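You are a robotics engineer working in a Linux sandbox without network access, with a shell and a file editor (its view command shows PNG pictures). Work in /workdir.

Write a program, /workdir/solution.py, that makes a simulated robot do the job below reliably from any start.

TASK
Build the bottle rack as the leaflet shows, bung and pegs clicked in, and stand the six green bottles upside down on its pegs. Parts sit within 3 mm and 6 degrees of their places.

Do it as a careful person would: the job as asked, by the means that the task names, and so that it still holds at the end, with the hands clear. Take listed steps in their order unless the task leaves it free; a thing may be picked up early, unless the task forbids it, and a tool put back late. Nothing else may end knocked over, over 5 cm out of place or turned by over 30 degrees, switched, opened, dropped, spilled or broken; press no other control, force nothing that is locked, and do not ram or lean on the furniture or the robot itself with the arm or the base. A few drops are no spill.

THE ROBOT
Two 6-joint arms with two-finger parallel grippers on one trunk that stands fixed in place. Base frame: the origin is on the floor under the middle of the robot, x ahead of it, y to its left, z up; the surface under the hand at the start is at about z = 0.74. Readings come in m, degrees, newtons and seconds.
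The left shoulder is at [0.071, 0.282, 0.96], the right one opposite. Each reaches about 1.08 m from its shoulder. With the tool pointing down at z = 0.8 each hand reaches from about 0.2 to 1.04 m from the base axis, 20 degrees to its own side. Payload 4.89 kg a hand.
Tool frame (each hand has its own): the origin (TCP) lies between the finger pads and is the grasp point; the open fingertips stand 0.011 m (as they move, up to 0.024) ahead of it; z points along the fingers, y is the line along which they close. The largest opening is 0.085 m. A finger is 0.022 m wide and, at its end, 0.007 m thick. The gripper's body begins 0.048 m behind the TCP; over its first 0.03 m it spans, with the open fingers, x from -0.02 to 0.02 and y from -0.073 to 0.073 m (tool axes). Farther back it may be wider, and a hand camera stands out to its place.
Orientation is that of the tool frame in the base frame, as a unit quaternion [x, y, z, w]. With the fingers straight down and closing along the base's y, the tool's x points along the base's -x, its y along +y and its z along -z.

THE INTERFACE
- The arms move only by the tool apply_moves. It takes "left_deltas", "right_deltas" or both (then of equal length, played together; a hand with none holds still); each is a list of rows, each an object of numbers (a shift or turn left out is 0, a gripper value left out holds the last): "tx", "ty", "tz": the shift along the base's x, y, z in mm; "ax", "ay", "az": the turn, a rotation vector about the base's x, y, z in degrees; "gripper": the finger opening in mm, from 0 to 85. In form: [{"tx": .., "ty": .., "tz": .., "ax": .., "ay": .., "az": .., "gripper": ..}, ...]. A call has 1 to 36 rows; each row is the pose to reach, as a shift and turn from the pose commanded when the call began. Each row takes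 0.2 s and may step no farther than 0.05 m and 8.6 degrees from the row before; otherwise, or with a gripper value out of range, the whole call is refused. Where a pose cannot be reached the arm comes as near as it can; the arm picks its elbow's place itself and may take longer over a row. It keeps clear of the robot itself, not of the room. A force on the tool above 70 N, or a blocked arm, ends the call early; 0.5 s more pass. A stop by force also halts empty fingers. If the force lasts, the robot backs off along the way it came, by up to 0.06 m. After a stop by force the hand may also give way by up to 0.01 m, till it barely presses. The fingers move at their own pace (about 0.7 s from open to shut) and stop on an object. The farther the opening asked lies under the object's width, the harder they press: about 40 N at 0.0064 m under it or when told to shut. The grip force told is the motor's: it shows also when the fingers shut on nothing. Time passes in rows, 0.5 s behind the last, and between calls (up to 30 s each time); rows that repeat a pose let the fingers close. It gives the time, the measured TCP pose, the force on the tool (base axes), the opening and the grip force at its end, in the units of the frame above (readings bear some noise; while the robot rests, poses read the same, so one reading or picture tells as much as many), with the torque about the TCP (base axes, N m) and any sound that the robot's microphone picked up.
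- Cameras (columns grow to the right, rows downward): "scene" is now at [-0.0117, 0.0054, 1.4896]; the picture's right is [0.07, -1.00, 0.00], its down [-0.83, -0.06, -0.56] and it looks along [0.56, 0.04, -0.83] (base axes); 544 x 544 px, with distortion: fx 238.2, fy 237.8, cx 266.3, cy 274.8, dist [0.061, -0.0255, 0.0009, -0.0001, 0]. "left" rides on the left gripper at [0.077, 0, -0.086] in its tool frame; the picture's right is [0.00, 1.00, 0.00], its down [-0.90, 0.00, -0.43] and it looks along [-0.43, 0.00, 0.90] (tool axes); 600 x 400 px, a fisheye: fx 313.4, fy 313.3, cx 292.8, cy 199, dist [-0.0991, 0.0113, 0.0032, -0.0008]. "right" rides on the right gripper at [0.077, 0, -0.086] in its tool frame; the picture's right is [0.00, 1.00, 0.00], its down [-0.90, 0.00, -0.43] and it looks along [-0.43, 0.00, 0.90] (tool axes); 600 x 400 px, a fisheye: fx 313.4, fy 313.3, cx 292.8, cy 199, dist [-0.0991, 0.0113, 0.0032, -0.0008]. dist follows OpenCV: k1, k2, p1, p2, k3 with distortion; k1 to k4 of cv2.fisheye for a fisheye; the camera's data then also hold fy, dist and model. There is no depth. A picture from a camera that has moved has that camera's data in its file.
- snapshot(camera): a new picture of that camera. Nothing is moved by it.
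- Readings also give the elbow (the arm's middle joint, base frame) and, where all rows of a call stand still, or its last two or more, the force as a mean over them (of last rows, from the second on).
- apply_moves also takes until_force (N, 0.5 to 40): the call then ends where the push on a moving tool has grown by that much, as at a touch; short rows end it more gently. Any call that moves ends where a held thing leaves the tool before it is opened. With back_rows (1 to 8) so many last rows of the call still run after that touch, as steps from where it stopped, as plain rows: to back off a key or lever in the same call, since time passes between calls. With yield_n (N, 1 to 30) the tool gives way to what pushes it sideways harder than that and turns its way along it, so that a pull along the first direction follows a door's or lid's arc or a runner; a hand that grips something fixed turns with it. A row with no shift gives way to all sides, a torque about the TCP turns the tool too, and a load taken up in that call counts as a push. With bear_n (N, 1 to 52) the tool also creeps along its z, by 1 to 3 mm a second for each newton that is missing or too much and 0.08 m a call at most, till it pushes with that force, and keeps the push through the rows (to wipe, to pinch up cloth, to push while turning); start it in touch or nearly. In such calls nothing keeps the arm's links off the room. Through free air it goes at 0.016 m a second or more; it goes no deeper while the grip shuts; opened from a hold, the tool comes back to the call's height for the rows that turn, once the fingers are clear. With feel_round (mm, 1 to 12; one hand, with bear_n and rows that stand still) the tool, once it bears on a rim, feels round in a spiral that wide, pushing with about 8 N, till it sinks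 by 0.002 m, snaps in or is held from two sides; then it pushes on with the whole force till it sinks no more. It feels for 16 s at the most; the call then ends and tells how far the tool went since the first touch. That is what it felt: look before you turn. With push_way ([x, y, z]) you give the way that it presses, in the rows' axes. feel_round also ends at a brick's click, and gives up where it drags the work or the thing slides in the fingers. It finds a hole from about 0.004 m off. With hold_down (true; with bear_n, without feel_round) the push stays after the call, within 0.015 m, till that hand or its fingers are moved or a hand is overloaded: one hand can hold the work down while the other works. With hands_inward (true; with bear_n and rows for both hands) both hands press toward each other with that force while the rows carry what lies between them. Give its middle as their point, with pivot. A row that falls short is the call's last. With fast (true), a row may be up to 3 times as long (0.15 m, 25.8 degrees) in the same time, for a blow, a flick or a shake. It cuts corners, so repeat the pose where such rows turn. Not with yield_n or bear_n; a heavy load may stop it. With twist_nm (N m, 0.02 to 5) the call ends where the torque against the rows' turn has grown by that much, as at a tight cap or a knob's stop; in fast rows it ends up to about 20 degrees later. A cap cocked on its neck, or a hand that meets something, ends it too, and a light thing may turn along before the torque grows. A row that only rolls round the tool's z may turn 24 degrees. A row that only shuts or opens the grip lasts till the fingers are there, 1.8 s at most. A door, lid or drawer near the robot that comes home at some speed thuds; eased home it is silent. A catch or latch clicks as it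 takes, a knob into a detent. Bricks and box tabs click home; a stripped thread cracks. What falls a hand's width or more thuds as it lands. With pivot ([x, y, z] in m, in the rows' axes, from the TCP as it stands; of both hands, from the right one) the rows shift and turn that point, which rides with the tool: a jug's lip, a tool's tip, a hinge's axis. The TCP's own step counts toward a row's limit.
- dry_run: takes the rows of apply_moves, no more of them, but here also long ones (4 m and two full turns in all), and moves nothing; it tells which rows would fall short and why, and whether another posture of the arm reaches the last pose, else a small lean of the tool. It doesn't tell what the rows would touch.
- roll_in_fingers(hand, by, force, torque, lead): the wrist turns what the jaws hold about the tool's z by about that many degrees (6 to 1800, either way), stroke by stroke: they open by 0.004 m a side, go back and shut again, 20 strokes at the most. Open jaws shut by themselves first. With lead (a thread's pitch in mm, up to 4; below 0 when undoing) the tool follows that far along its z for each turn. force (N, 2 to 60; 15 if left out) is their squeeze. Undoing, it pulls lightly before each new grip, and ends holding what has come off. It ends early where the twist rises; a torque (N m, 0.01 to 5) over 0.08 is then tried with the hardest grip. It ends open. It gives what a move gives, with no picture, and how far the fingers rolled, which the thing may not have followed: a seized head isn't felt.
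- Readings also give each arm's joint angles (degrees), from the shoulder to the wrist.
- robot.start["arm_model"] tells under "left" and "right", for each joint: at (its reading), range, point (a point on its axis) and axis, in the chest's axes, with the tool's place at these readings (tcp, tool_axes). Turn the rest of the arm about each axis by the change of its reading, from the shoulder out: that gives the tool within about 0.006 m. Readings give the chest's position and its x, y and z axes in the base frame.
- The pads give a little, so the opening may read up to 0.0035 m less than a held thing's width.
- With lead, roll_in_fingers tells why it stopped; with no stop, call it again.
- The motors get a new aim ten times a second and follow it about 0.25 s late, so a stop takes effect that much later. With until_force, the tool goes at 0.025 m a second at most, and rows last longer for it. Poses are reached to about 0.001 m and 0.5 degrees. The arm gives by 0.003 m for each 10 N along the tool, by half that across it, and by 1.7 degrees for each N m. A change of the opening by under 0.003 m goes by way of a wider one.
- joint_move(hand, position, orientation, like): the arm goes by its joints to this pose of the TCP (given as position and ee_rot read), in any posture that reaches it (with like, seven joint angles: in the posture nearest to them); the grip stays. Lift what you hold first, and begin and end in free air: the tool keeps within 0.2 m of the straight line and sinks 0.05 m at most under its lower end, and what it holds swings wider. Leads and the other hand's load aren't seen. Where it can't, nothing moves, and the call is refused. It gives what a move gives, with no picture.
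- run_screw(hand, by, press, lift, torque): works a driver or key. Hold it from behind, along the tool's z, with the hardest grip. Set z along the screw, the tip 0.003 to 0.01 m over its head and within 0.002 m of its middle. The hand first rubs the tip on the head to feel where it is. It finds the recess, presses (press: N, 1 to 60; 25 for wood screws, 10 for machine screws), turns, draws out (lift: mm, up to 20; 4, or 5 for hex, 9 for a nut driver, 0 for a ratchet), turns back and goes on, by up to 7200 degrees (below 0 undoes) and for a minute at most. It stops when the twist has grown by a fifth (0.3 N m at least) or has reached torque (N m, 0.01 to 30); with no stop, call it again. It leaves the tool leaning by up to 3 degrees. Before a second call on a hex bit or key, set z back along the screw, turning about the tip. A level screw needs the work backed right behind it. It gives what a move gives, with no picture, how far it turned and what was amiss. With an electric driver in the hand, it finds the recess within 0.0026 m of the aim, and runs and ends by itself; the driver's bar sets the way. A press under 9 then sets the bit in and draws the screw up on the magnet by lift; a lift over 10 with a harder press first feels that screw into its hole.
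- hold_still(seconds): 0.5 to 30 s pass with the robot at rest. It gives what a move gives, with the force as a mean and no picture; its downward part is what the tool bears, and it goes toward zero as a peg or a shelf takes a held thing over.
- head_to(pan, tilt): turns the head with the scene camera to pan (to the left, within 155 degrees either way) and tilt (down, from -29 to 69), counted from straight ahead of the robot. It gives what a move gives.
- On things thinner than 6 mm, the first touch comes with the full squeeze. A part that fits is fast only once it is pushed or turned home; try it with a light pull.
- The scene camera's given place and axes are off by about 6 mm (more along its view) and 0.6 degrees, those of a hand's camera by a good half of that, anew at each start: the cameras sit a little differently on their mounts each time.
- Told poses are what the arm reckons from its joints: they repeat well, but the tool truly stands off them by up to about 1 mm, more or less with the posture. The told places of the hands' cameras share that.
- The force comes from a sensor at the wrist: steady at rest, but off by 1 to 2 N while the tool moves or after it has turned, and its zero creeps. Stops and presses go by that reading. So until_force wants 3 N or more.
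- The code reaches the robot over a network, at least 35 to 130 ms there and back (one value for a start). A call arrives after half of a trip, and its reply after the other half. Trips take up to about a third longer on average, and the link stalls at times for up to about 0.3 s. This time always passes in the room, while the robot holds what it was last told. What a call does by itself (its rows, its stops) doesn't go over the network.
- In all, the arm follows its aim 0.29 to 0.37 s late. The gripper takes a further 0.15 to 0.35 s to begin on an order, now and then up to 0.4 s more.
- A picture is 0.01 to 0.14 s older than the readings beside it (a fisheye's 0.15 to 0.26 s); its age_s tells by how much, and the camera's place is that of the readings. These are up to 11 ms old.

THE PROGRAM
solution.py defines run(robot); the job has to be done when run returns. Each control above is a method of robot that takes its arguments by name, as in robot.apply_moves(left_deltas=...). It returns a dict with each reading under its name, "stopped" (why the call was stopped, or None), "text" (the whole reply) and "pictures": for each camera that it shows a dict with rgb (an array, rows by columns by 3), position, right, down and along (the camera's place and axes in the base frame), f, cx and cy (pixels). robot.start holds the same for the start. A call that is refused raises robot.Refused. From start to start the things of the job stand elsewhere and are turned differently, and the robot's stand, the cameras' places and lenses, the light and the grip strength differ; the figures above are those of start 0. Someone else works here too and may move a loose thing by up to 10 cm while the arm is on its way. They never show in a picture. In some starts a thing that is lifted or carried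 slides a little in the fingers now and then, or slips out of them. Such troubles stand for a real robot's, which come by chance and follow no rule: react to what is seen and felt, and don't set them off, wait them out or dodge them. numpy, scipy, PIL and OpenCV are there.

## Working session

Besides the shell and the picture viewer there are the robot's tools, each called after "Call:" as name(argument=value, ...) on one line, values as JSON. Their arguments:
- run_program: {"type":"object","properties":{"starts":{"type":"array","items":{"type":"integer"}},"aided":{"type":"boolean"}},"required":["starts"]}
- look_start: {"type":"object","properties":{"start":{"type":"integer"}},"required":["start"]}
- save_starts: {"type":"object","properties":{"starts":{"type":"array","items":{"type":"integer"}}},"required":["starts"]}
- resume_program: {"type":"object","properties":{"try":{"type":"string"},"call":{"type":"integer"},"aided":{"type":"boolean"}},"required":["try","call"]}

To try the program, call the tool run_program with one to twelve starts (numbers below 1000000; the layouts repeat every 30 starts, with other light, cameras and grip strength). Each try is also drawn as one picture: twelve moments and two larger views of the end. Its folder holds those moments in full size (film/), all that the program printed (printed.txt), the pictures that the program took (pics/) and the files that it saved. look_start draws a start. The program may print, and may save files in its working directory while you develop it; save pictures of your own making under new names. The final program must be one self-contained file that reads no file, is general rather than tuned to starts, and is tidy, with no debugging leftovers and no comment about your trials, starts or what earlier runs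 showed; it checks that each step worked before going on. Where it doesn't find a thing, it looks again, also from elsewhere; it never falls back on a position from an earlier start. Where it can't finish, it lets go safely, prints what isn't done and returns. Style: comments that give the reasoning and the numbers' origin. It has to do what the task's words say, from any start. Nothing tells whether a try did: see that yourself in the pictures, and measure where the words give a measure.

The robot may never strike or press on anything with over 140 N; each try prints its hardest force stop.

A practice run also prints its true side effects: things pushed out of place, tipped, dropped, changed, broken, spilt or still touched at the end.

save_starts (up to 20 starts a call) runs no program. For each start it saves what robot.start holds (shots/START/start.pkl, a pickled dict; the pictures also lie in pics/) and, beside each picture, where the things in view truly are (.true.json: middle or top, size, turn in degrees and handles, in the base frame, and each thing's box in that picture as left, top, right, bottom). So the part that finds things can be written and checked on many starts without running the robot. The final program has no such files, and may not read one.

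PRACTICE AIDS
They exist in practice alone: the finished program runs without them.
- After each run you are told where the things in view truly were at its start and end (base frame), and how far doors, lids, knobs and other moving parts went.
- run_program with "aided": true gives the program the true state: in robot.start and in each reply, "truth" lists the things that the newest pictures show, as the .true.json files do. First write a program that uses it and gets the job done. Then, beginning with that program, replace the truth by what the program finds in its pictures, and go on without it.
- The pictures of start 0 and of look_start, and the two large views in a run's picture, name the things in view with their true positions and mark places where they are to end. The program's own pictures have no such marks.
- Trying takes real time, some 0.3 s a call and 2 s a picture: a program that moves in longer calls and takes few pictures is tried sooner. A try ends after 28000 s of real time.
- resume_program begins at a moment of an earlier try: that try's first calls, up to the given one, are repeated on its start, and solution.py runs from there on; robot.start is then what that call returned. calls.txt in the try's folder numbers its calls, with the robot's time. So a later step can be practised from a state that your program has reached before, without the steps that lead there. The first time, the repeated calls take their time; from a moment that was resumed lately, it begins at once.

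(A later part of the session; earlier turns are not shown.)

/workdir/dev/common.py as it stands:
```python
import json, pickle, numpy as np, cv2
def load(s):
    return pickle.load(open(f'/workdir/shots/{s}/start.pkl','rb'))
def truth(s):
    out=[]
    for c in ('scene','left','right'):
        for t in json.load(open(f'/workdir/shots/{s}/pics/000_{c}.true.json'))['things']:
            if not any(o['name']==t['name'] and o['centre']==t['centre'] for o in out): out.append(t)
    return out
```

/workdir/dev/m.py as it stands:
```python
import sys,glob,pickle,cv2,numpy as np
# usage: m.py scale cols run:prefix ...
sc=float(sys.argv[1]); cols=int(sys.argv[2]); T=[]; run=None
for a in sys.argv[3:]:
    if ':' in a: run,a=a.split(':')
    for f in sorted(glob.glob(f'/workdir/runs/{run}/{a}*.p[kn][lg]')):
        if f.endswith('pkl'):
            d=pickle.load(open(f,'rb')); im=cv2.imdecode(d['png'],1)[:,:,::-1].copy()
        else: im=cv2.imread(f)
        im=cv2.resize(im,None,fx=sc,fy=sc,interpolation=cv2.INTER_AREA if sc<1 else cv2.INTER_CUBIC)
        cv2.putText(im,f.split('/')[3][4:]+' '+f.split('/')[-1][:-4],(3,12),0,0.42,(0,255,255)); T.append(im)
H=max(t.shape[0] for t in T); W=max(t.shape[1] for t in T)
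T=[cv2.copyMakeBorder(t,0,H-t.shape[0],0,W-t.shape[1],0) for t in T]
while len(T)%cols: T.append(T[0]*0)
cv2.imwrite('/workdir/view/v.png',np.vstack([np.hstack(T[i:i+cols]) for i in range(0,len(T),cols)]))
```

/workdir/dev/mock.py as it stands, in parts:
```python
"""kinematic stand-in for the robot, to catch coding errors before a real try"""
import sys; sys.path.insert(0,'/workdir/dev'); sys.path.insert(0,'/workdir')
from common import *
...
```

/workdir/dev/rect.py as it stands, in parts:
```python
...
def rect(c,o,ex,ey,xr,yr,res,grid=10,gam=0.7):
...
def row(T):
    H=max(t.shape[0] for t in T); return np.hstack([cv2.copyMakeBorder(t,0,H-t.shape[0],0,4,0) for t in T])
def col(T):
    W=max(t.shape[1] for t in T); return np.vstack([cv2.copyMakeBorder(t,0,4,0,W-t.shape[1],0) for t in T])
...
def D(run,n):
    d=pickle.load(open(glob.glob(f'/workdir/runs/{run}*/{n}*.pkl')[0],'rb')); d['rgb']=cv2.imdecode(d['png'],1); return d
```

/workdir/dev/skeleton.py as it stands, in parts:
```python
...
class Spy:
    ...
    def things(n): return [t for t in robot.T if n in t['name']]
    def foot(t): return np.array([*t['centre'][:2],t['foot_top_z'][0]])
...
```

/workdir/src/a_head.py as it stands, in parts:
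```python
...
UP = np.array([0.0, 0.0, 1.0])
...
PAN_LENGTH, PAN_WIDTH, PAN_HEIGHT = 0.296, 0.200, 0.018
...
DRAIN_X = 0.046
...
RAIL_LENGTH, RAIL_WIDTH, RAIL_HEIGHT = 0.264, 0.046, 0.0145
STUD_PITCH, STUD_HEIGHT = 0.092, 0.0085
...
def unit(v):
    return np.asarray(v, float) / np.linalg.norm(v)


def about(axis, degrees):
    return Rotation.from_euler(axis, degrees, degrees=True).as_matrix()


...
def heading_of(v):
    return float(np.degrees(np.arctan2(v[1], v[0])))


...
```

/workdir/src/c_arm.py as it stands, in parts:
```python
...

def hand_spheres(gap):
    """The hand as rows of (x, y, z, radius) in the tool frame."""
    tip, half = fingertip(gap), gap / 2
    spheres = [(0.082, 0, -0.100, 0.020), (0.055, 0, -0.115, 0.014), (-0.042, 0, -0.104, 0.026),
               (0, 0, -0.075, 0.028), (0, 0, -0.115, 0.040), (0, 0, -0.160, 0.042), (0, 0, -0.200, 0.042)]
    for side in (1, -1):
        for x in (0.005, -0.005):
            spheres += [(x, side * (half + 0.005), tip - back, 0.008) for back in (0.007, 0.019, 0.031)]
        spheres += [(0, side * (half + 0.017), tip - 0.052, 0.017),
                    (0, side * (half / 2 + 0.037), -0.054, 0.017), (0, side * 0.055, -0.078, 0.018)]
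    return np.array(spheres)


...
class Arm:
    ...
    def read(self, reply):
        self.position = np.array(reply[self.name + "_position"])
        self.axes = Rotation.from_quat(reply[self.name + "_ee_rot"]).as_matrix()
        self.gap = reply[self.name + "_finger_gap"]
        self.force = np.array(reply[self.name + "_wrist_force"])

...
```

View /workdir/view/v.png

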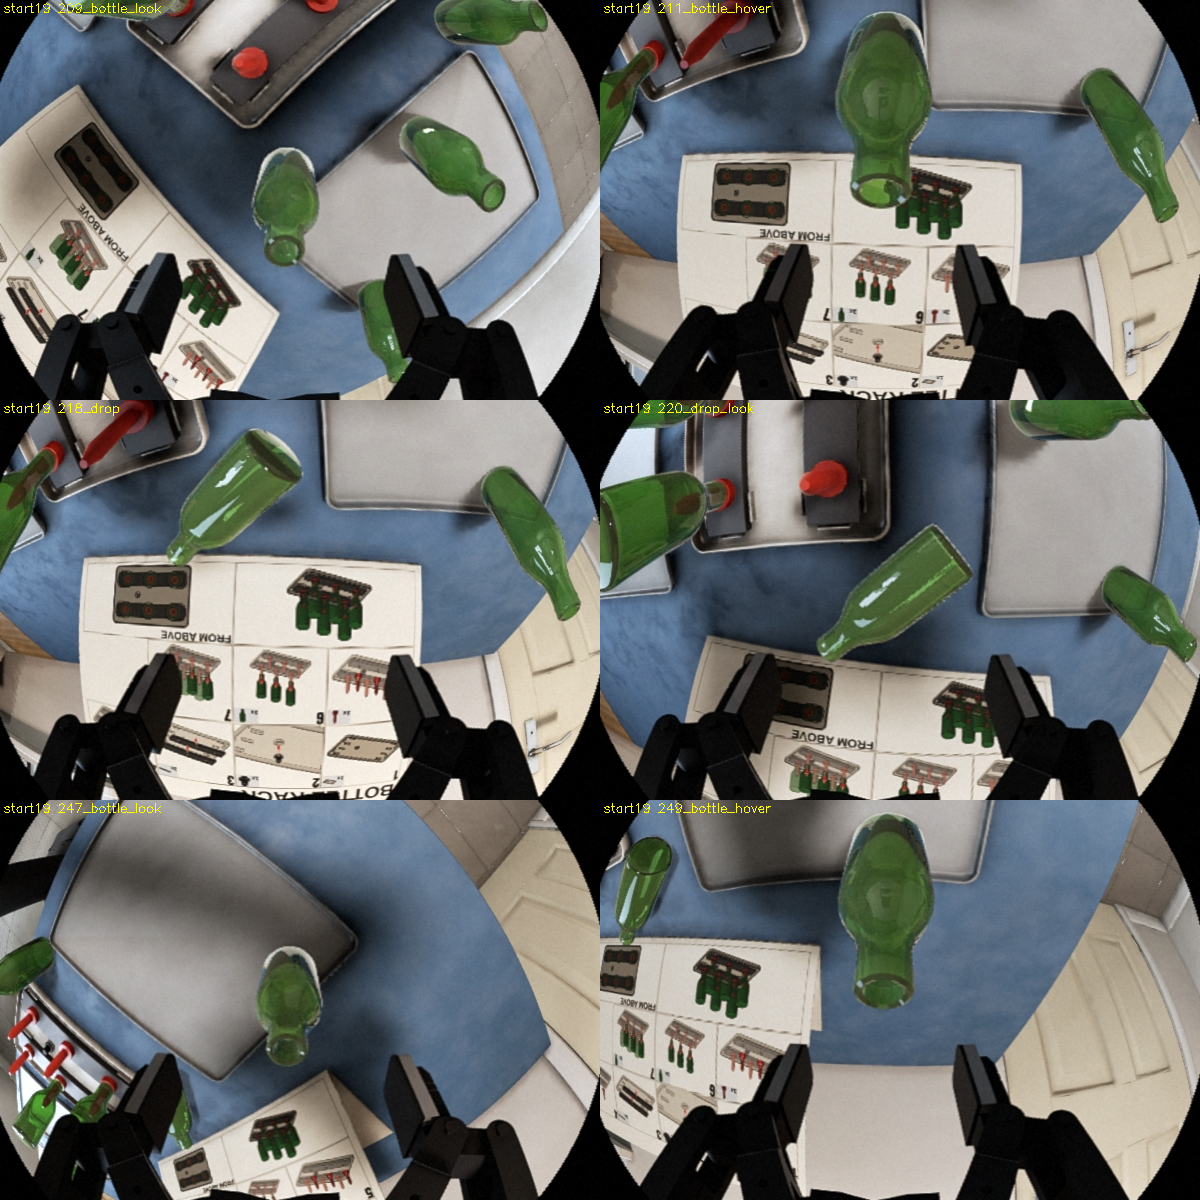

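```bash
cd /workdir
ls runs/015_start1 | head -36 | tr '\n' ' '; python3 dev/m.py 0.75 3 015_start1:*bung_hover *bung_over 04*rail_hover 015_start9:0[45]*rail_over 0[67]*rail_in 0[78]*peg_look 015_start14:08*peg_hover 09*peg_over 2[01]*bottle_over 015_start19:061 167 169
```

```text
002_survey.pkl 004_survey.pkl 006_survey.pkl 008_survey.pkl 010_survey.pkl 012_survey.pkl 014_survey.pkl 015_scene.pkl 017_calib.pkl 019_calib.pkl 021_calib.pkl 024_calib.pkl 026_calib.pkl 028_calib.pkl 030_bung_look.pkl 032_bung_hover.pkl 038_bung_over.pkl 045_rail_look.pkl 047_rail_hover.pkl 053_rail_over.pkl 060_rail_in.pkl 062_rail_look.pkl 064_rail_hover.pkl 070_rail_over.pkl 077_rail_in.pkl 079_peg_look.pkl 081_peg_hover.pkl 087_peg_over.pkl 094_peg_hover.pkl 099_peg_over.pkl 106_peg_look.pkl 108_peg_hover.pkl 113_peg_over.pkl 120_peg_hover.pkl 125_peg_over.pkl 131_peg_look.pkl 
```

View /workdir/view/v.png

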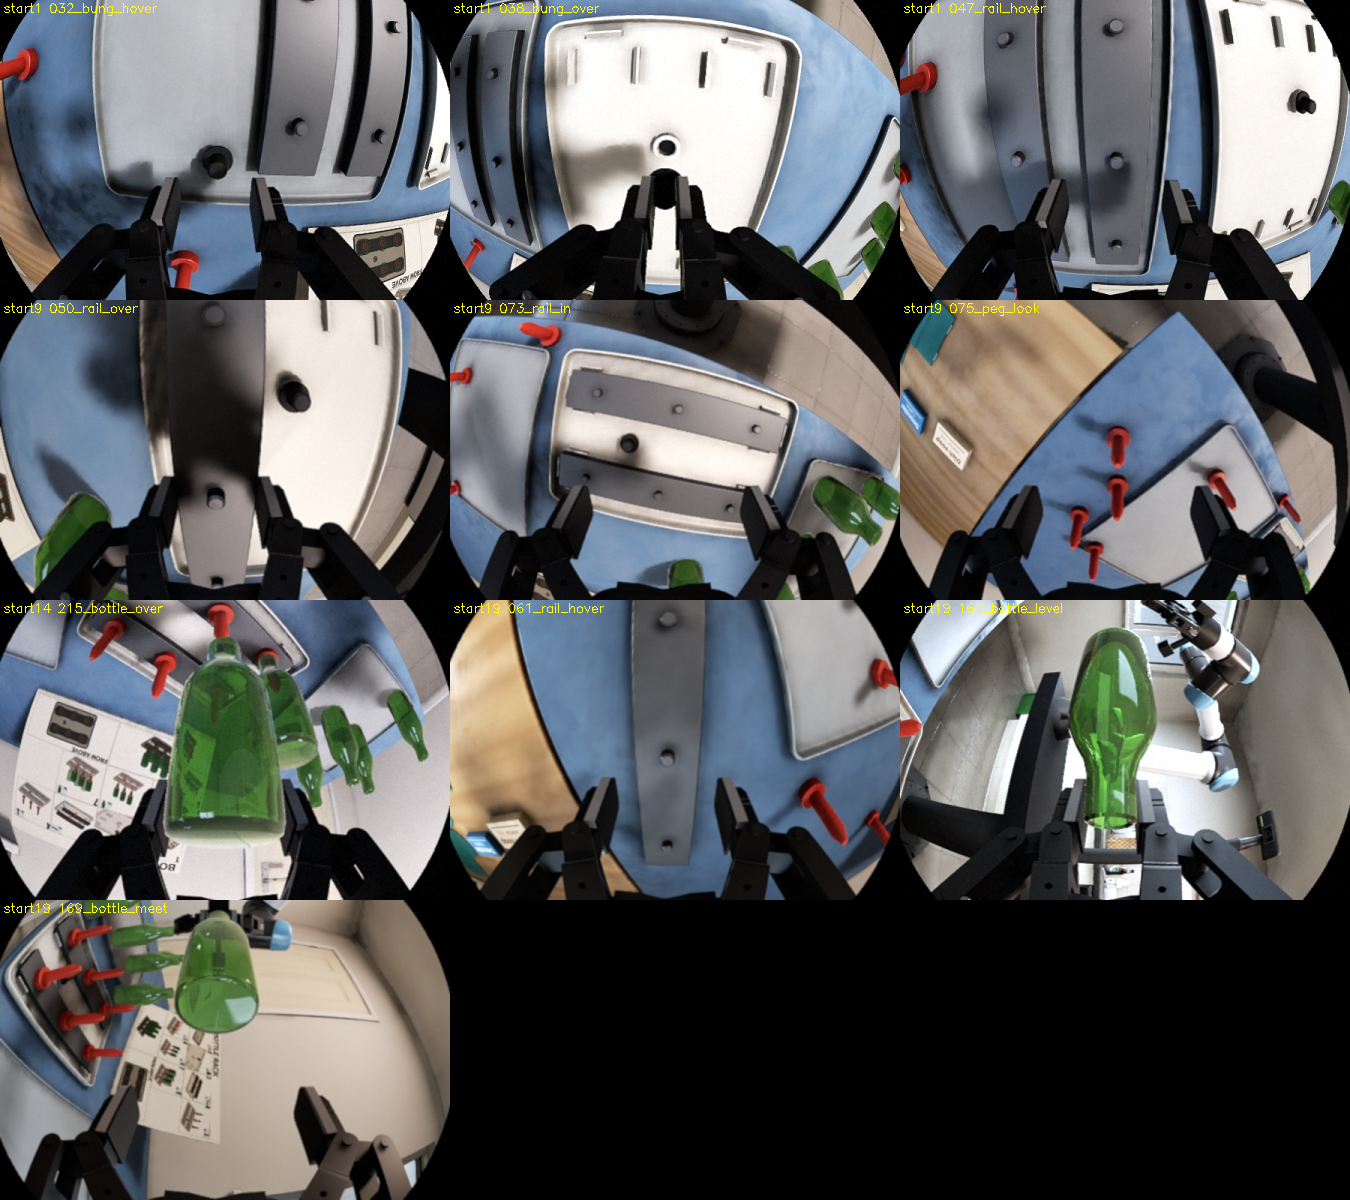

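```bash
cd /workdir && cat > /tmp/mos.py <<'E'
import sys; sys.path.insert(0,'dev')
from rect import *
T=[]
for run in ('015_start1','015_start9','015_start14','015_start19'):
    xs=np.arange(1.2,0.25,-0.0025); ys=np.arange(0.8,-0.8,-0.0025)
    Y,X=np.meshgrid(ys,xs); P=np.dstack([X,Y,X*0+0.758]); S=[]
    for f in sorted(glob.glob(f'runs/{run}/*survey.pkl')):
        d=pickle.load(open(f,'rb')); d['rgb']=cv2.imdecode(d['png'],1); c=Cam(d); u=c.px(P).astype(np.float32)
        im=cv2.remap(d['rgb'],u[...,0],u[...,1],cv2.INTER_LINEAR).astype(float)
        ok=(u[...,1]>2)&(u[...,1]<380)&(np.hypot(u[...,0]-293,u[...,1]-199)<290)&((u[...,1]<250)|(abs(u[...,0]-290)<90))
        im[~ok]=np.nan; S.append(im)
    T.append(np.nan_to_num(np.nanmean(S,0))[:,:,::-1].astype(np.uint8))
cv2.imwrite('view/v.png',col([row(T[:2]),row(T[2:])]))
for s in range(30):
    t=truth(s); l=[x for x in t if 'leaflet' in x['name']][0]; p=[x for x in t if 'drip' in x['name']][0]
    print(s,l['centre'],l['size'],l['yaw'],l['tilt'],l['foot_top_z'],p['centre'][:2],[x['size'] for x in t if 'tray' in x['name']])
print(set(x['name'] for s in range(30) for x in truth(s)))
E
python3 /tmp/mos.py 2>/dev/null
```

```text
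(no output)
```

View /workdir/view/v.png

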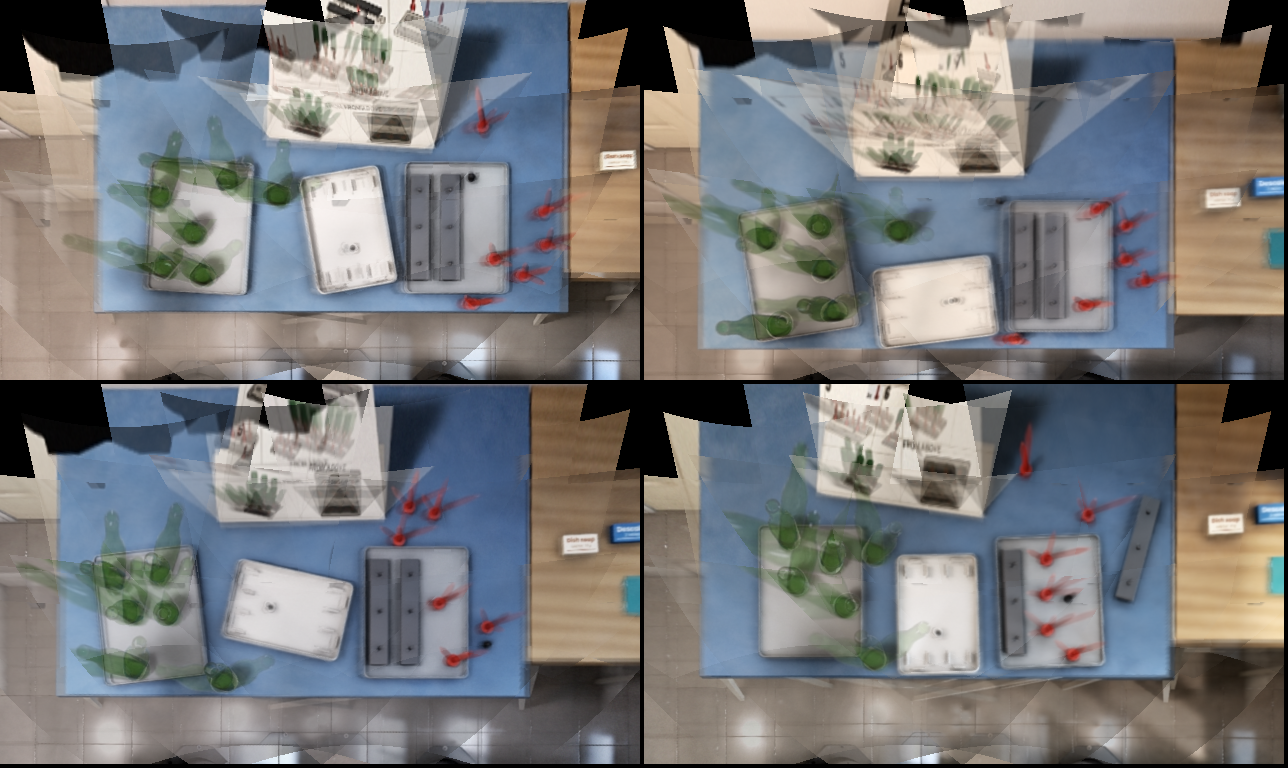

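```bash
cd /workdir && python3 - <<'E'
import sys; sys.path.insert(0,'dev')
from rect import *
for s in range(30):
    t=truth(s); l=[x for x in t if 'leaflet' in x['name']]; p=[x for x in t if 'drip' in x['name']][0]
    if l: l=l[0]; print(s,l['centre'],l['size'],l['yaw'],l['tilt'],l['foot_top_z'],p['centre'][:2],[x['size'][:2] for x in t if 'tray' in x['name']])
print(set(x['name'] for s in range(30) for x in truth(s)))
import json
for f in sorted(glob.glob('runs/015_start14/pics/*.json'))[:12]: print(f,end=' ')
st=load(0); print(st.keys(), {k:v for k,v in st['pictures']['right'].items() if k!='rgb'})
# bottle profile
d=D('015_start19','220'); b=[t for t in d['truth'] if 'beer' in t['name'] and t['tilt']==90][0]; print(b)
c=Cam(d); a=c.at(np.array([[228,247],[355,150]]),0.768); ax=unit(a[0]-a[1]); 
T=[rect(c,np.array(b['centre'])-0.075*ax,np.cross(ax,[0,0,1]),ax,(-40,40),(-10,165),0.2)]
d=D('015_start19','167'); c=Cam(d); b=d['held']['left']; 
T.append(rect(c,np.array(b['centre'])-[0,0.075,0],[0,0,1],[0,1,0],(-40,40),(-10,165),0.2))
d=D('015_start19','231'); c=Cam(d); b=d['held']['left']; 
T.append(rect(c,np.array(b['centre'])-[0,0.075,0],[0,0,1],[0,1,0],(-40,40),(-10,165),0.2))
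cv2.imwrite('view/v.png',row(T))
E
```

```text
{'stubby beer bottle', 'drain bung', 'drip pan', 'peg rail', 'bottle peg'}
runs/015_start14/pics/000_left.json runs/015_start14/pics/000_right.json runs/015_start14/pics/000_scene.json runs/015_start14/pics/002_left.json runs/015_start14/pics/005_left.json runs/015_start14/pics/007_left.json runs/015_start14/pics/010_right.json runs/015_start14/pics/012_right.json runs/015_start14/pics/015_right.json runs/015_start14/pics/017_right.json runs/015_start14/pics/018_scene.json runs/015_start14/pics/020_left.json dict_keys(['stopped', 'text', 'time_s', 'left_position', 'left_ee_rot', 'left_wrist_force', 'left_ft_torque', 'left_finger_gap', 'left_grip_force', 'left_joint angles', 'left_elbow', 'right_position', 'right_ee_rot', 'right_wrist_force', 'right_ft_torque', 'right_finger_gap', 'right_grip_force', 'right_joint angles', 'right_elbow', 'chest position', 'chest axes', 'head pan, tilt', 'pictures', 'arm_model']) {'position': array([ 0.4869, -0.309 ,  1.1459]), 'right': array([2.4e-03, 1.0e+00, 7.0e-04]), 'down': array([ 0.9014, -0.0024,  0.4329]), 'along': array([ 4.329e-01, -3.000e-04, -9.014e-01]), 'f': 313.4, 'cx': 292.8, 'cy': 199.0, 'fy': 313.3, 'dist': array([-0.0991,  0.0113,  0.0032, -0.0008]), 'model': 'fisheye', 'age_s': 0.245}
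{'name': 'stubby beer bottle', 'centre': [0.826, 0.17, 0.768], 'size': [0.056, 0.056, 0.15], 'yaw': 41.0, 'tilt': 90, 'foot_top_z': [0.733, 0.803]}
```

View /workdir/view/v.png

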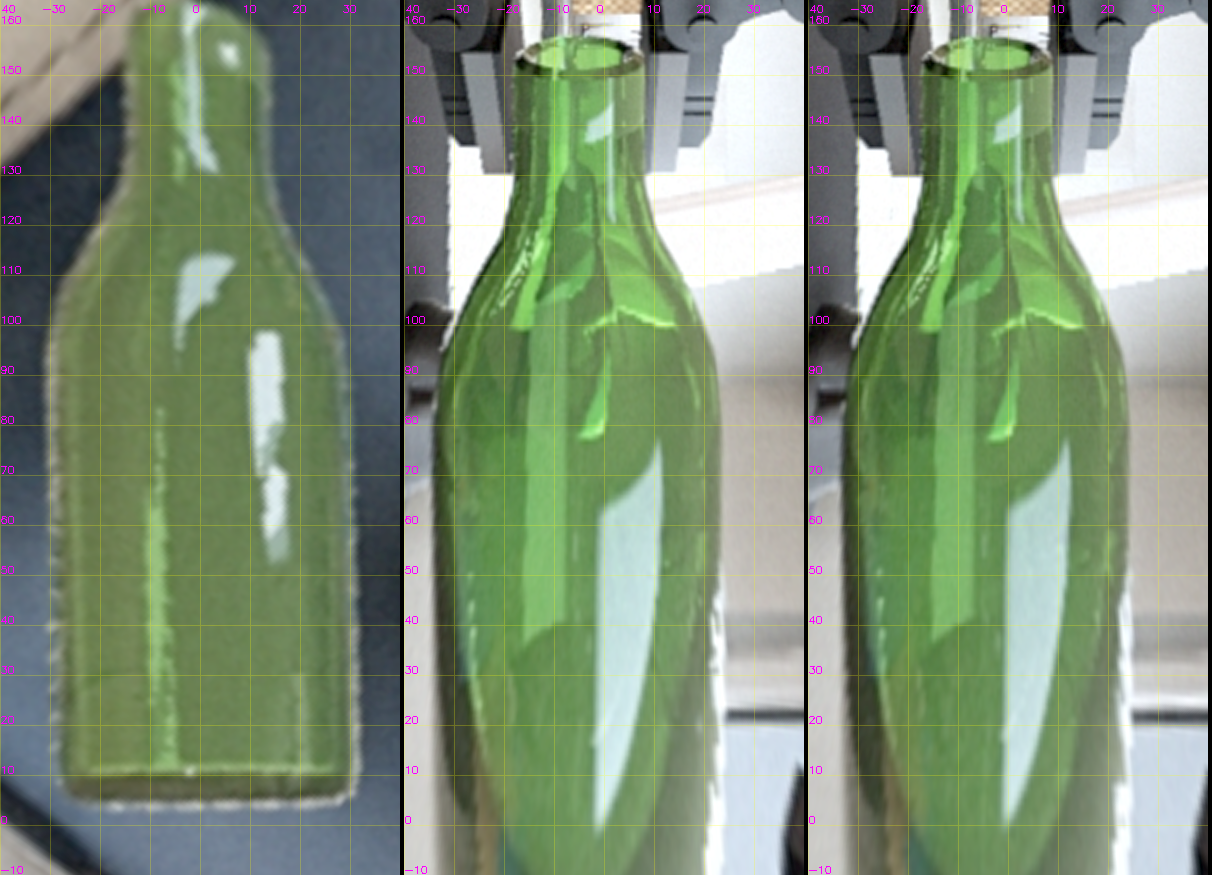

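```bash
cd /workdir
python3 - <<'E'
import sys; sys.path.insert(0,'dev')
from rect import *
np.set_printoptions(precision=2,suppress=True,linewidth=200)
for s in range(0,30):
    st=load(s); T=truth(s); out=[]
    for h in('left','right'):
        p=st['pictures'][h]; c=Cam(p); lg=np.log(cv2.GaussianBlur(p['rgb'].astype(np.float32),(0,0),0.7)+12)
        def at(P):
            u=c.px(np.array(P)).round().astype(int); ok=(u[:,1]>0)&(u[:,1]<250)&(np.hypot(u[:,0]-300,u[:,1]-200)<280); return lg[u[ok,1],u[ok,0]]
        name='beer' if h=='left' else 'e peg'
        v=at([np.array(t['centre'])+[0,0,z*t['size'][2]] for t in T if name in t['name'] for z in np.linspace(-.35,.35,20)])
        yy,xx=np.mgrid[:400,:600]; r=np.hypot(xx-p['cx'],yy-p['cy']); lit=p['rgb'].max(2)>40
        ch=np.c_[(lg[...,1]-lg[...,0])[lit],(lg[...,1]-lg[...,2])[lit]]; n=ch[np.abs(ch).max(1)<0.2]
        if len(v): out.append(f"{h[0]} f{p['f']:.0f} R{np.percentile(r[lit],99.9):.0f} g-r{np.percentile(v[:,1]-v[:,0],[15,50,85])} g-b{np.percentile(v[:,1]-v[:,2],[15,50])} n{np.median(n,0)}")
    if s%2==0 or s>24: print(s,*out)
E
```

```text
0 l f313 R316 g-r[0.34 0.37 0.41] g-b[0.57 0.64] n[-0.02  0.07] r f313 R315 g-r[-1.43 -1.32 -1.28] g-b[0.15 0.21] n[-0.02  0.07]
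2 l f313 R315 g-r[0.07 0.26 0.33] g-b[0.54 0.73] n[-0.04  0.07] r f313 R315 g-r[-1.41 -1.31 -1.1 ] g-b[0.23 0.28] n[-0.01  0.06]
4 l f313 R315 g-r[0.25 0.3  0.35] g-b[0.53 0.63] n[-0.02  0.05] r f313 R315 g-r[-1.35 -1.23 -1.15] g-b[0.04 0.15] n[-0.01  0.  ]
6 l f313 R316 g-r[0.27 0.45 0.6 ] g-b[0.54 0.85] n[-0.02  0.02] r f313 R316 g-r[-1.28 -1.25 -1.22] g-b[0.23 0.25] n[-0.04  0.04]
8 l f313 R315 g-r[0.32 0.36 0.41] g-b[0.63 0.73] n[-0.04  0.08] r f313 R315 g-r[-1.46 -1.33 -1.28] g-b[0.09 0.17] n[-0.04  0.05]
10 l f313 R316 g-r[0.13 0.28 0.5 ] g-b[0.37 0.63] n[-0.04  0.04] r f313 R315 g-r[-1.34 -1.25 -1.18] g-b[0.1  0.17] n[-0.03  0.04]
12 l f313 R316 g-r[-0.    0.01  0.33] g-b[0.24 0.41] n[0. 0.] r f313 R316 g-r[-1.18 -1.   -0.87] g-b[0.18 0.22] n[-0.  0.]
14 l f313 R315 g-r[0.16 0.41 0.47] g-b[0.31 0.61] n[-0.01  0.  ] r f313 R315 g-r[-1.21 -1.14 -0.98] g-b[0.1  0.14] n[-0.01 -0.04]
16 l f313 R315 g-r[0.24 0.29 0.32] g-b[0.42 0.47] n[-0.01  0.03] r f313 R315 g-r[-1.24 -1.14 -0.88] g-b[-0.04  0.05] n[-0.02 -0.01]
18 l f313 R315 g-r[0.06 0.21 0.31] g-b[0.31 0.61] n[-0.02  0.05] r f313 R315 g-r[-1.34 -1.24 -1.17] g-b[0.13 0.21] n[-0.03  0.07]
20 l f313 R316 g-r[0.2  0.35 0.46] g-b[0.62 0.76] n[-0.04  0.06] r f313 R316 g-r[-1.22 -1.12 -0.85] g-b[0.09 0.24] n[-0.02  0.06]
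22 l f313 R316 g-r[0.21 0.31 0.44] g-b[0.6  0.69] n[-0.04  0.07] r f313 R316 g-r[-1.2  -1.11 -0.75] g-b[0.11 0.18] n[-0.01  0.04]
24 l f313 R315 g-r[0.23 0.39 0.53] g-b[0.4  0.62] n[-0.02  0.06] r f313 R316 g-r[-1.3  -1.23 -1.05] g-b[0.07 0.18] n[-0.02  0.03]
25 l f313 R315 g-r[0.22 0.33 0.42] g-b[0.15 0.3 ] n[ 0.02 -0.03] r f313 R315 g-r[-1.23 -1.11 -1.06] g-b[-0.12 -0.02] n[ 0.06 -0.04]
26 l f313 R315 g-r[0.22 0.32 0.4 ] g-b[0.56 0.69] n[-0.04  0.06] r f313 R316 g-r[-1.29 -1.22 -1.13] g-b[0.16 0.19] n[-0.03  0.04]
27 l f313 R315 g-r[0.21 0.3  0.34] g-b[0.5  0.66] n[-0.04  0.06] r f313 R316 g-r[-1.36 -1.24 -1.16] g-b[0.18 0.26] n[-0.06  0.04]
28 l f313 R315 g-r[0.23 0.33 0.41] g-b[0.48 0.64] n[-0.05  0.04] r f313 R315 g-r[-1.32 -1.19 -0.75] g-b[-0.03  0.15] n[ 0.01 -0.02]
29 l f313 R315 g-r[0.46 0.53 0.62] g-b[0.58 0.73] n[0.01 0.03] r f313 R315 g-r[-1.26 -1.19 -1.08] g-b[0.04 0.2 ] n[ 0.03 -0.02]
```

```bash
cd /workdir && cat > src/b_things.py <<'E'


def turned_piece(profile, x=0.0):
    """Points on a convex solid of revolution, from (radius, height) pairs in mm."""
    angles = np.linspace(0, 2 * np.pi, 24, endpoint=False)
    return np.array([(x + r * np.cos(a) / 1000, r * np.sin(a) / 1000, z / 1000) for r, z in profile for a in angles])


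def plate(length, width, z, corner=0.0):
    """Points round a level rectangle with rounded corners."""
    return np.vstack([turned_piece([(corner * 1000, 0)]) + (x * (length / 2 - corner), y * (width / 2 - corner), z)
                      for x in (1, -1) for y in (1, -1)])


class Kind:
    """A kind of thing: convex pieces above the middle of its foot, the cue that sets it off in a
    picture, and spheres (x, y, z, radius) that cover it."""

    def __init__(self, name, cue, pieces, spheres):
        self.name, self.cue, self.pieces, self.spheres = name, cue, pieces, np.array(spheres, float)
        self.points = np.vstack(pieces)
        self.radius, self.height = self.points[:, 1].max(), self.points[:, 2].max()


STUDS = (-STUD_PITCH, 0.0, STUD_PITCH)
PAN = Kind("pan", "edge",
           [plate(PAN_LENGTH, PAN_WIDTH, PAN_HEIGHT, 0.016), turned_piece([(7, 8)], DRAIN_X)],
           [(x, y, -0.01, 0.03) for x in np.linspace(-0.122, 0.122, 8) for y in np.linspace(-0.074, 0.074, 5)])
RAIL = Kind("rail", "edge",
            [plate(RAIL_LENGTH, RAIL_WIDTH, RAIL_HEIGHT)] + [turned_piece([(4.5, 15), (4.5, 22)], x) for x in STUDS],
            [(x, y, 0.009, 0.014) for x in np.linspace(-0.12, 0.12, 13) for y in (-0.01, 0.01)])
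BUNG = Kind("bung", "dark",
            [turned_piece([(5, 0), (6.5, 2), (6.5, 7)]), turned_piece([(11, 7), (11, 10)]),
             turned_piece([(6, 10), (6, 24)])],
            [(0, 0, 0.0105, 0.011), (0, 0, 0.018, 0.007)])
PEG = Kind("peg", "red",
           [turned_piece([(15, 0), (15, 12)]), turned_piece([(7.5, 12), (7.5, 66), (3, 80)])],
           [(0, 0, 0.010, 0.016)] + [(0, 0, z, 0.008) for z in (0.03, 0.04, 0.05, 0.06, 0.072)])
BOTTLE = Kind("bottle", "green",
              [turned_piece([(25, 0), (27.5, 3), (27.5, 86), (25.5, 97), (21.5, 106), (14, 119)]),
               turned_piece([(13.5, 119), (13, 150)])],
              [(0, 0, z, 0.029) for z in (0.02, 0.045, 0.07, 0.09)] + [(0, 0, z, 0.016) for z in (0.12, 0.138)])


class Thing:
    """Where a thing is believed to be: the middle of its foot, and its axes."""

    def __init__(self, kind, foot, axes=None):
        self.kind, self.foot = kind, np.array(foot, float)
        self.axes = np.eye(3) if axes is None else axes
        self.support = self.seen = 0.0

    def at(self, local):
        return self.foot + np.asarray(local) @ self.axes.T

    def along(self, height):
        return self.at(UP * height)

    @property
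    def middle(self):
        return self.along(self.kind.height / 2)

    @property
    def yaw(self):
        return heading_of(self.axes[:, 0])

    @property
    def tilt(self):
        return float(np.degrees(np.arccos(np.clip(self.axes[2, 2], -1, 1))))

    @property
    def lowest(self):
        return self.at(self.kind.points)[:, 2].min()

    def spheres(self):
        return np.c_[self.at(self.kind.spheres[:, :3]), self.kind.spheres[:, 3]]

    def carried(self, origin, axes):
        """The thing as seen from outside the frame (origin, axes) in which it is given."""
        return Thing(self.kind, origin + axes @ self.foot, axes @ self.axes)

    def relative_to(self, origin, axes):
        return self.carried(-axes.T @ origin, axes.T)


def fingertip(gap):
    """How far the fingertips stand ahead of the TCP: they swing on 57 mm links,
    from 24 mm when shut to 11 mm when fully open."""
    return 0.024 - 0.057 + np.sqrt(0.057 ** 2 - (gap / 2 - 0.005) ** 2)


def hand_pieces(gap):
    """What the hand camera sees of its own hand, as convex pieces in the tool frame."""
    tip, half = fingertip(gap), gap / 2
    flat = [(0.0125, [(half - 0.001, tip + 0.001), (half + 0.009, tip + 0.001), (half + 0.016, tip - 0.018),
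                      (half + 0.016, tip - 0.04), (half - 0.001, tip - 0.04)]),
            (0.019, [(half + 0.001, tip - 0.038), (half + 0.034, tip - 0.038), (0.075, -0.07),
                     (0.075, -0.085), (0.006, -0.085)]),
            (0.021, [(0, -0.055), (0.03, -0.055), (0.03, -0.085), (0, -0.085)])]
    return [np.array([(x * depth, side * y, z) for y, z in corners for x in (1, -1)])
            for depth, corners in flat for side in (1, -1)]
E
cat > src/c_vision.py <<'E'


def ramp(values, low, high):
    return np.clip((values - low) / (high - low), 0, 1)


def sample(image, pixels):
    """Bilinear lookup at a rows-by-columns array of pixel places; zero outside the picture."""
    return cv2.remap(image, pixels.astype(np.float32), None, cv2.INTER_LINEAR)


class View:
    """One picture of a hand camera, with its place and the cue maps derived from it."""

    def __init__(self, picture, hand):
        self.told = np.array(picture["position"]), np.array([picture[k] for k in ("right", "down", "along")]).T
        self.focal = np.array([picture["f"], picture["fy"]])
        self.centre = np.array([picture["cx"], picture["cy"]])
        self.distortion = np.r_[np.array(picture["dist"])[::-1], 1.0]
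        self.hand = hand
        self.origin, self.axes = self.told
        # Ratios of colours do not change with exposure; the 12 keeps the grain out of black.
        self.logs = np.log(cv2.GaussianBlur(np.float32(picture["rgb"]), (0, 0), 0.7) + 12)
        red, green, blue = self.logs.transpose(2, 0, 1)
        value = self.logs.max(2)
        surroundings = cv2.morphologyEx(value, cv2.MORPH_CLOSE, np.ones((41, 41), np.uint8))
        # Measured log ratios: pegs over 0.8, wood 0.3; glass over 0.2, grey things under 0.07.
        self.cues = {"red": ramp(red - np.maximum(green, blue), 0.3, 0.8),
                     "green": ramp(green - np.maximum(red, blue), 0.05, 0.2),
                     "blue": ramp(blue - red, 0.15, 0.35),
                     "dark": ramp(surroundings - value, 0.35, 0.8) * ramp(value - self.logs.min(2), 0.6, 0.3)}

    def mount(self, error):
        """Correct the told place by the mount's error: a shift and a turn in the camera's axes."""
        self.origin = self.told[0] + self.told[1] @ error[:3]
        self.axes = self.told[1] @ Rotation.from_rotvec(error[3:]).as_matrix()
        return self

    def project(self, points):
        local = (points - self.origin) @ self.axes
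        radius = np.hypot(local[..., 0], local[..., 1]) + 1e-9
        angle = np.minimum(np.arctan2(radius, local[..., 2]), 1.5)
        scale = angle * np.polyval(self.distortion, angle ** 2) / radius
        return self.centre + self.focal * local[..., :2] * scale[..., None]

    def rim(self, piece, spacing=4.0):
        """Points on a convex piece's outline, a few pixels apart, and their outward normals."""
        rays = piece - self.origin
        ahead = unit(rays.mean(0))
        across = unit(np.cross(self.axes[:, 1], ahead))
        flat = rays @ np.c_[across, np.cross(ahead, across)] / np.maximum(rays @ ahead, 1e-3)[:, None]
        corners = piece[cv2.convexHull(np.float32(flat), returnPoints=False)[:, 0]]
        sides = np.roll(corners, -1, 0) - corners
        normals = np.cross(sides, corners - self.origin)
        sizes = np.linalg.norm(normals, axis=1) + 1e-12
        ends = np.r_[0, np.cumsum(self.focal[0] * sizes / ((corners + sides / 2 - self.origin) ** 2).sum(1))]
        count = int(np.clip(ends[-1] / spacing, 16, 400))
        place = np.interp((np.arange(count) + 0.5) * ends[-1] / count, ends, np.arange(len(ends)))
        side = place.astype(int)
        return corners[side] + (place - side)[:, None] * sides[side], (normals / sizes[:, None])[side]

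    def cover(self, pieces):
        mask = np.zeros(self.logs.shape[:2], np.float32)
        for piece in pieces:
            cv2.fillPoly(mask, [np.int32(self.project(self.rim(piece)[0]) * 16)], 1.0, shift=4)
        return mask

    def silhouette(self, things):
        return self.cover([thing.at(piece) for thing in things for piece in thing.kind.pieces])

    def clear(self, things=()):
        """Where the picture shows something other than the lens's border, the hand and these things."""
        lens = np.zeros(self.logs.shape[:2], np.float32)
        cv2.circle(lens, tuple(int(c) for c in self.centre), int(0.98 * self.focal[0]), 1.0, -1)
        free = lens * (1 - self.cover(self.hand)) * (1 - self.silhouette(things))
        return cv2.erode(free, np.ones((5, 5), np.uint8), borderValue=0)

    def edges(self, thing, clear, reach):
        """For each visible point of the thing's outline, how much the picture looks like that outline
        at each pixel step along the normal. Gives points, normals, a pixel's size, and responses."""
        rims = [self.rim(thing.at(piece)) for piece in thing.kind.pieces]
        points, normals = (np.vstack(part) for part in zip(*rims))
        pixel = np.linalg.norm(points - self.origin, axis=1) / self.focal[0]
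        steps = np.arange(-reach - 1, reach + 2)
        pixels = self.project(points[:, None] + steps[:, None] * (normals * pixel[:, None])[:, None])
        free, cue = sample(clear, pixels)[:, 1:-1], thing.kind.cue
        own = np.ones(len(points), bool)
        if cue != "edge":
            own = sample(self.silhouette([thing]), pixels)[:, reach + 3] < 0.5
        if cue in ("red", "green"):
            colour = sample(self.cues[cue], pixels)
            response = ramp(colour[:, :-2] - colour[:, 2:], 0.1, 0.9)
        else:
            logs = sample(self.logs, pixels)
            step = logs[:, 2:] - logs[:, :-2]
            contrast = np.abs(step).max(2) / 0.12 if cue == "edge" else np.maximum(step.mean(2), 0) / 0.35
            response = contrast ** 2 / (1 + contrast ** 2)
            # Thinning puts a strong edge, which saturates over several pixels, at its steepest place.
            response *= (contrast / (ndimage.maximum_filter1d(contrast, 3, axis=1) + 1e-6)) ** 3
        shown = own & (free[:, reach] > 0.5)
        return points[shown], normals[shown], pixel[shown], (response * free)[shown], shown.sum() / own.sum()


def in_the_way(view, thing, others):
    """Those of the others that hide a part of the thing's outline or blend with it."""
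    distance = lambda item: np.linalg.norm(item.middle - view.origin)
    if thing.kind.cue == "edge":
        return [other for other in others if other.kind.cue != "edge"]
    return [other for other in others if other.kind is thing.kind
            or (other.kind.cue != "edge" and distance(other) < distance(thing))]


def fit(guess, views, spread, others=(), blur=4.0, pivot=None, frame=np.eye(3)):
    """Move a thing's model until its outline lies on the pictures' edges. The spread says how far
    the guess may be off: mm along and degrees about the frame's axes. Edges attract from about blur
    pixels at first, and from one pixel in the end. The result tells which share of its outline is in
    sight (seen), and which share of that lies on an edge (support)."""
    pivot = guess.middle if pivot is None else pivot
    scale = np.r_[np.array(spread[:3]) / 1000, np.radians(spread[3:])]
    clears = [view.clear(in_the_way(view, guess, others)) for view in views]
    change, thing = np.zeros(6), guess
    for width in np.geomspace(blur, 1.0, 4).tolist() + [1.0]:
        reach = int(2.5 * width + 1)
        steps = np.arange(-reach, reach + 1)
        found = [view.edges(thing, clear, reach) for view, clear in zip(views, clears)]
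        points, normals, pixel, response = (np.concatenate(part) for part in list(zip(*found))[:4])
        slope = np.c_[normals @ frame, np.cross(points - pivot, normals) @ frame] * scale / pixel[:, None]
        extra = np.zeros(6)
        for _ in range(5):
            pull = response * np.exp(-0.5 * ((steps - (slope @ extra)[:, None]) / width) ** 2)
            total = pull.sum(1) + 1e-9
            # Neighbouring points err alike, so about eight of them count as one measurement.
            weight = total / (total + 0.5) / (8 * 0.5 ** 2 * width)
            extra = np.linalg.solve(np.eye(6) + slope.T * weight @ slope,
                                    slope.T @ (weight * (pull @ steps) / total) - change)
        change += extra
        turn = Rotation.from_rotvec(frame @ (change * scale)[3:]).as_matrix()
        thing = guess.carried(pivot + frame @ (change * scale)[:3] - turn @ pivot, turn)
    thing.support = float((pull.max(1) > 0.3).sum() / max(len(pull), 10))
    thing.seen = float(sum(part[4] for part in found))
    return thing
E
python3 - <<'E'
s=open('/workdir/src/c_arm.py').read()
i=s.index('def hand_spheres')
open('/workdir/src/e_arm.py','w').write('\n\n'+s[i:])
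E
rm src/c_arm.py
cat > dev/lab.py <<'E'
import sys,glob,pickle,time; sys.path.insert(0,'/workdir/dev')
for _f in sorted(glob.glob('/workdir/src/*.py')): exec(compile(open(_f).read(),_f,'exec'))
np.set_printoptions(precision=2,suppress=True,linewidth=200)
KINDS={'drip pan':PAN,'peg rail':RAIL,'drain bung':BUNG,'bottle peg':PEG,'stubby beer bottle':BOTTLE}
def true_thing(t):
    k=KINDS[t['name']]; A=about('z',t['yaw'])
    if t['tilt']>170: A=A@about('x',180)
    th=Thing(k,np.array(t['centre'])-A[:,2]*t['size'][2]/2,A); th.t=t
    if t['tilt']<3: th.foot[2]=t['foot_top_z'][0]
    return th
def views(run,pat,mounts=None):
    out=[]
    for f in sorted(glob.glob(f'/workdir/runs/{run}/{pat}.pkl')):
        d=pickle.load(open(f,'rb'))
        if d['hand']=='scene': continue
        d['rgb']=cv2.imdecode(d['png'],1); p,A,g=d['arms'][d['hand']]
        v=View(d,[p+x@A.T for x in hand_pieces(g)]); v.d=d; v.name=f.split('/')[-1][:-4]; v.side=d['hand']; v.tool=(p,A,g)
        v.truth=[true_thing(t) for t in d['truth'] if t['name'] in KINDS]
        v.held={h:[x for x in v.truth if x.t is t][0] for h,t in d.get('held',{}).items()}
        if mounts: v.mount(mounts[v.side])
        out.append(v)
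    return out
def draw(v,things,z=2,crop=None,hand=True,gam=0.7):
    im=cv2.resize((255*(v.d['rgb'][:,:,::-1]/255.)**gam).astype(np.uint8),None,fx=z,fy=z,interpolation=cv2.INTER_CUBIC)
    for pieces,c in [([t.at(p) for p in t.kind.pieces],(0,255,255)) for t in things]+([(v.hand,(255,0,255))] if hand else []):
        for p in pieces:
            for u in v.project(v.rim(p)[0]): cv2.circle(im,tuple(np.int32((u+.5)*z)),1 if z>2 else 0,c,-1)
    if crop is not None:
        u=np.int32(v.project(crop[0])*z); w,h=crop[1:]; im=cv2.getRectSubPix(im,(w,h),(float(np.clip(u[0],0,im.shape[1]-1)),float(np.clip(u[1],0,im.shape[0]-1))))
    cv2.putText(im,v.name,(3,12),0,0.4,(255,255,0)); return im
def show(T,cols):
    H=max(t.shape[0] for t in T); W=max(t.shape[1] for t in T)
    T=[cv2.copyMakeBorder(t,0,H-t.shape[0]+2,0,W-t.shape[1]+2,0) for t in T]
    while len(T)%cols: T.append(T[0]*0)
    cv2.imwrite('/workdir/view/v.png',np.vstack([np.hstack(T[i:i+cols]) for i in range(0,len(T),cols)]))
RUNS=['014_start0','015_start1','015_start9','015_start14','015_start19']
E
cat > /tmp/t.py <<'E'
exec(open('dev/lab.py').read())
T=[]
for run in RUNS:
    for v in views(run,'*calib'):
        pan=[t for t in v.truth if t.kind is PAN][0]; t0=time.time()
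        f=fit(pan,[v],[5,5,4,.5,.5,1],[t for t in v.truth if t.kind is BOTTLE],blur=6)
        print(run,v.name,v.side,(f.foot-pan.foot)*1000,round(f.yaw-pan.yaw,2),round(f.tilt,2),round(f.support,2),round(f.seen,2),round(time.time()-t0,2))
        if run in('015_start1','015_start19') and v.name[:3] in('024','026'): T.append(draw(v,[f],1.3))
show(T,2)
E
python3 /tmp/t.py
```

```text
014_start0 017_calib left [ 2.25 -2.26  2.77] -0.2 0.16 0.98 0.86 0.02
014_start0 019_calib left [-0.93  1.59  2.47] -0.23 0.05 0.97 0.6 0.02
014_start0 021_calib left [ 5.45 -1.97 -3.02] -0.27 0.66 0.98 0.94 0.02
014_start0 023_calib left [2.24 4.57 1.95] -0.27 0.37 0.96 0.89 0.02
014_start0 026_calib right [ 1.08 -1.81 -0.17] -0.2 0.1 0.99 0.86 0.02
014_start0 028_calib right [ 2.93 -1.96 -3.83] -0.26 0.33 0.97 0.72 0.02
014_start0 030_calib right [ 4.63  0.35 -4.6 ] -0.18 0.44 0.94 0.87 0.02
014_start0 032_calib right [ 5.28  2.51 -3.43] -0.27 0.44 0.96 0.89 0.02
015_start1 017_calib left [  2.01  -3.89 -14.72] 0.14 0.19 0.97 0.92 0.02
015_start1 019_calib left [  0.11  -5.79 -14.53] 0.08 0.55 0.98 0.89 0.03
015_start1 021_calib left [  4.61  -0.07 -13.01] -0.02 0.35 0.97 0.91 0.02
015_start1 024_calib right [ 2.94 -3.65 -4.87] -0.27 0.18 0.98 0.92 0.01
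015_start1 026_calib right [ 1.09 -4.99 -4.47] -0.06 0.45 1.0 0.88 0.03
015_start1 028_calib right [ 4.35 -1.38 -3.51] -0.19 0.28 0.97 0.88 0.02
015_start9 017_calib left [ 3.07 -0.3  -9.03] -0.11 0.06 0.98 0.91 0.02
015_start9 019_calib left [ 1.04  0.59 -5.5 ] 0.0 0.23 1.0 0.62 0.02
015_start9 021_calib left [ 3.47  3.44 -9.51] -0.0 0.61 0.98 0.89 0.02
015_start9 024_calib right [ 5.43 -1.2  -6.19] 0.01 0.14 0.97 0.87 0.01
015_start9 026_calib right [ 3.13 -2.29 -5.64] 0.07 0.15 0.98 0.81 0.02
015_start9 028_calib right [ 5.44  2.53 -5.91] 0.03 0.28 0.96 0.85 0.02
015_start14 017_calib left [  2.82  -3.39 -10.84] 0.32 0.44 0.97 0.84 0.02
015_start14 019_calib left [  3.2   -5.35 -10.18] 0.16 0.53 1.0 0.89 0.02
015_start14 021_calib left [  2.09   0.82 -12.3 ] -0.16 0.4 0.98 0.77 0.02
015_start14 024_calib right [-0.73 -2.56  0.26] 0.36 0.19 0.97 0.93 0.02
015_start14 026_calib right [ 2.15 -1.02  1.2 ] 0.38 0.25 0.98 0.86 0.02
015_start14 028_calib right [-1.67 -6.5   0.98] 0.32 0.29 0.97 0.62 0.02
015_start19 017_calib left [ 2.28 -3.06 -1.29] 0.35 0.36 0.97 0.91 0.02
015_start19 019_calib left [-2.61 -0.78 -0.03] 0.36 0.18 0.95 0.87 0.02
015_start19 021_calib left [6.25 0.16 0.3 ] 0.33 0.25 0.99 0.88 0.02
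015_start19 024_calib right [ 0.23  0.66 -0.44] 0.14 0.35 0.97 0.91 0.02
015_start19 026_calib right [-2.14  2.04 -0.18] 0.33 0.11 0.97 0.87 0.02
015_start19 028_calib right [-0.54 -0.15  2.43] -0.67 0.93 0.89 0.86 0.02
```

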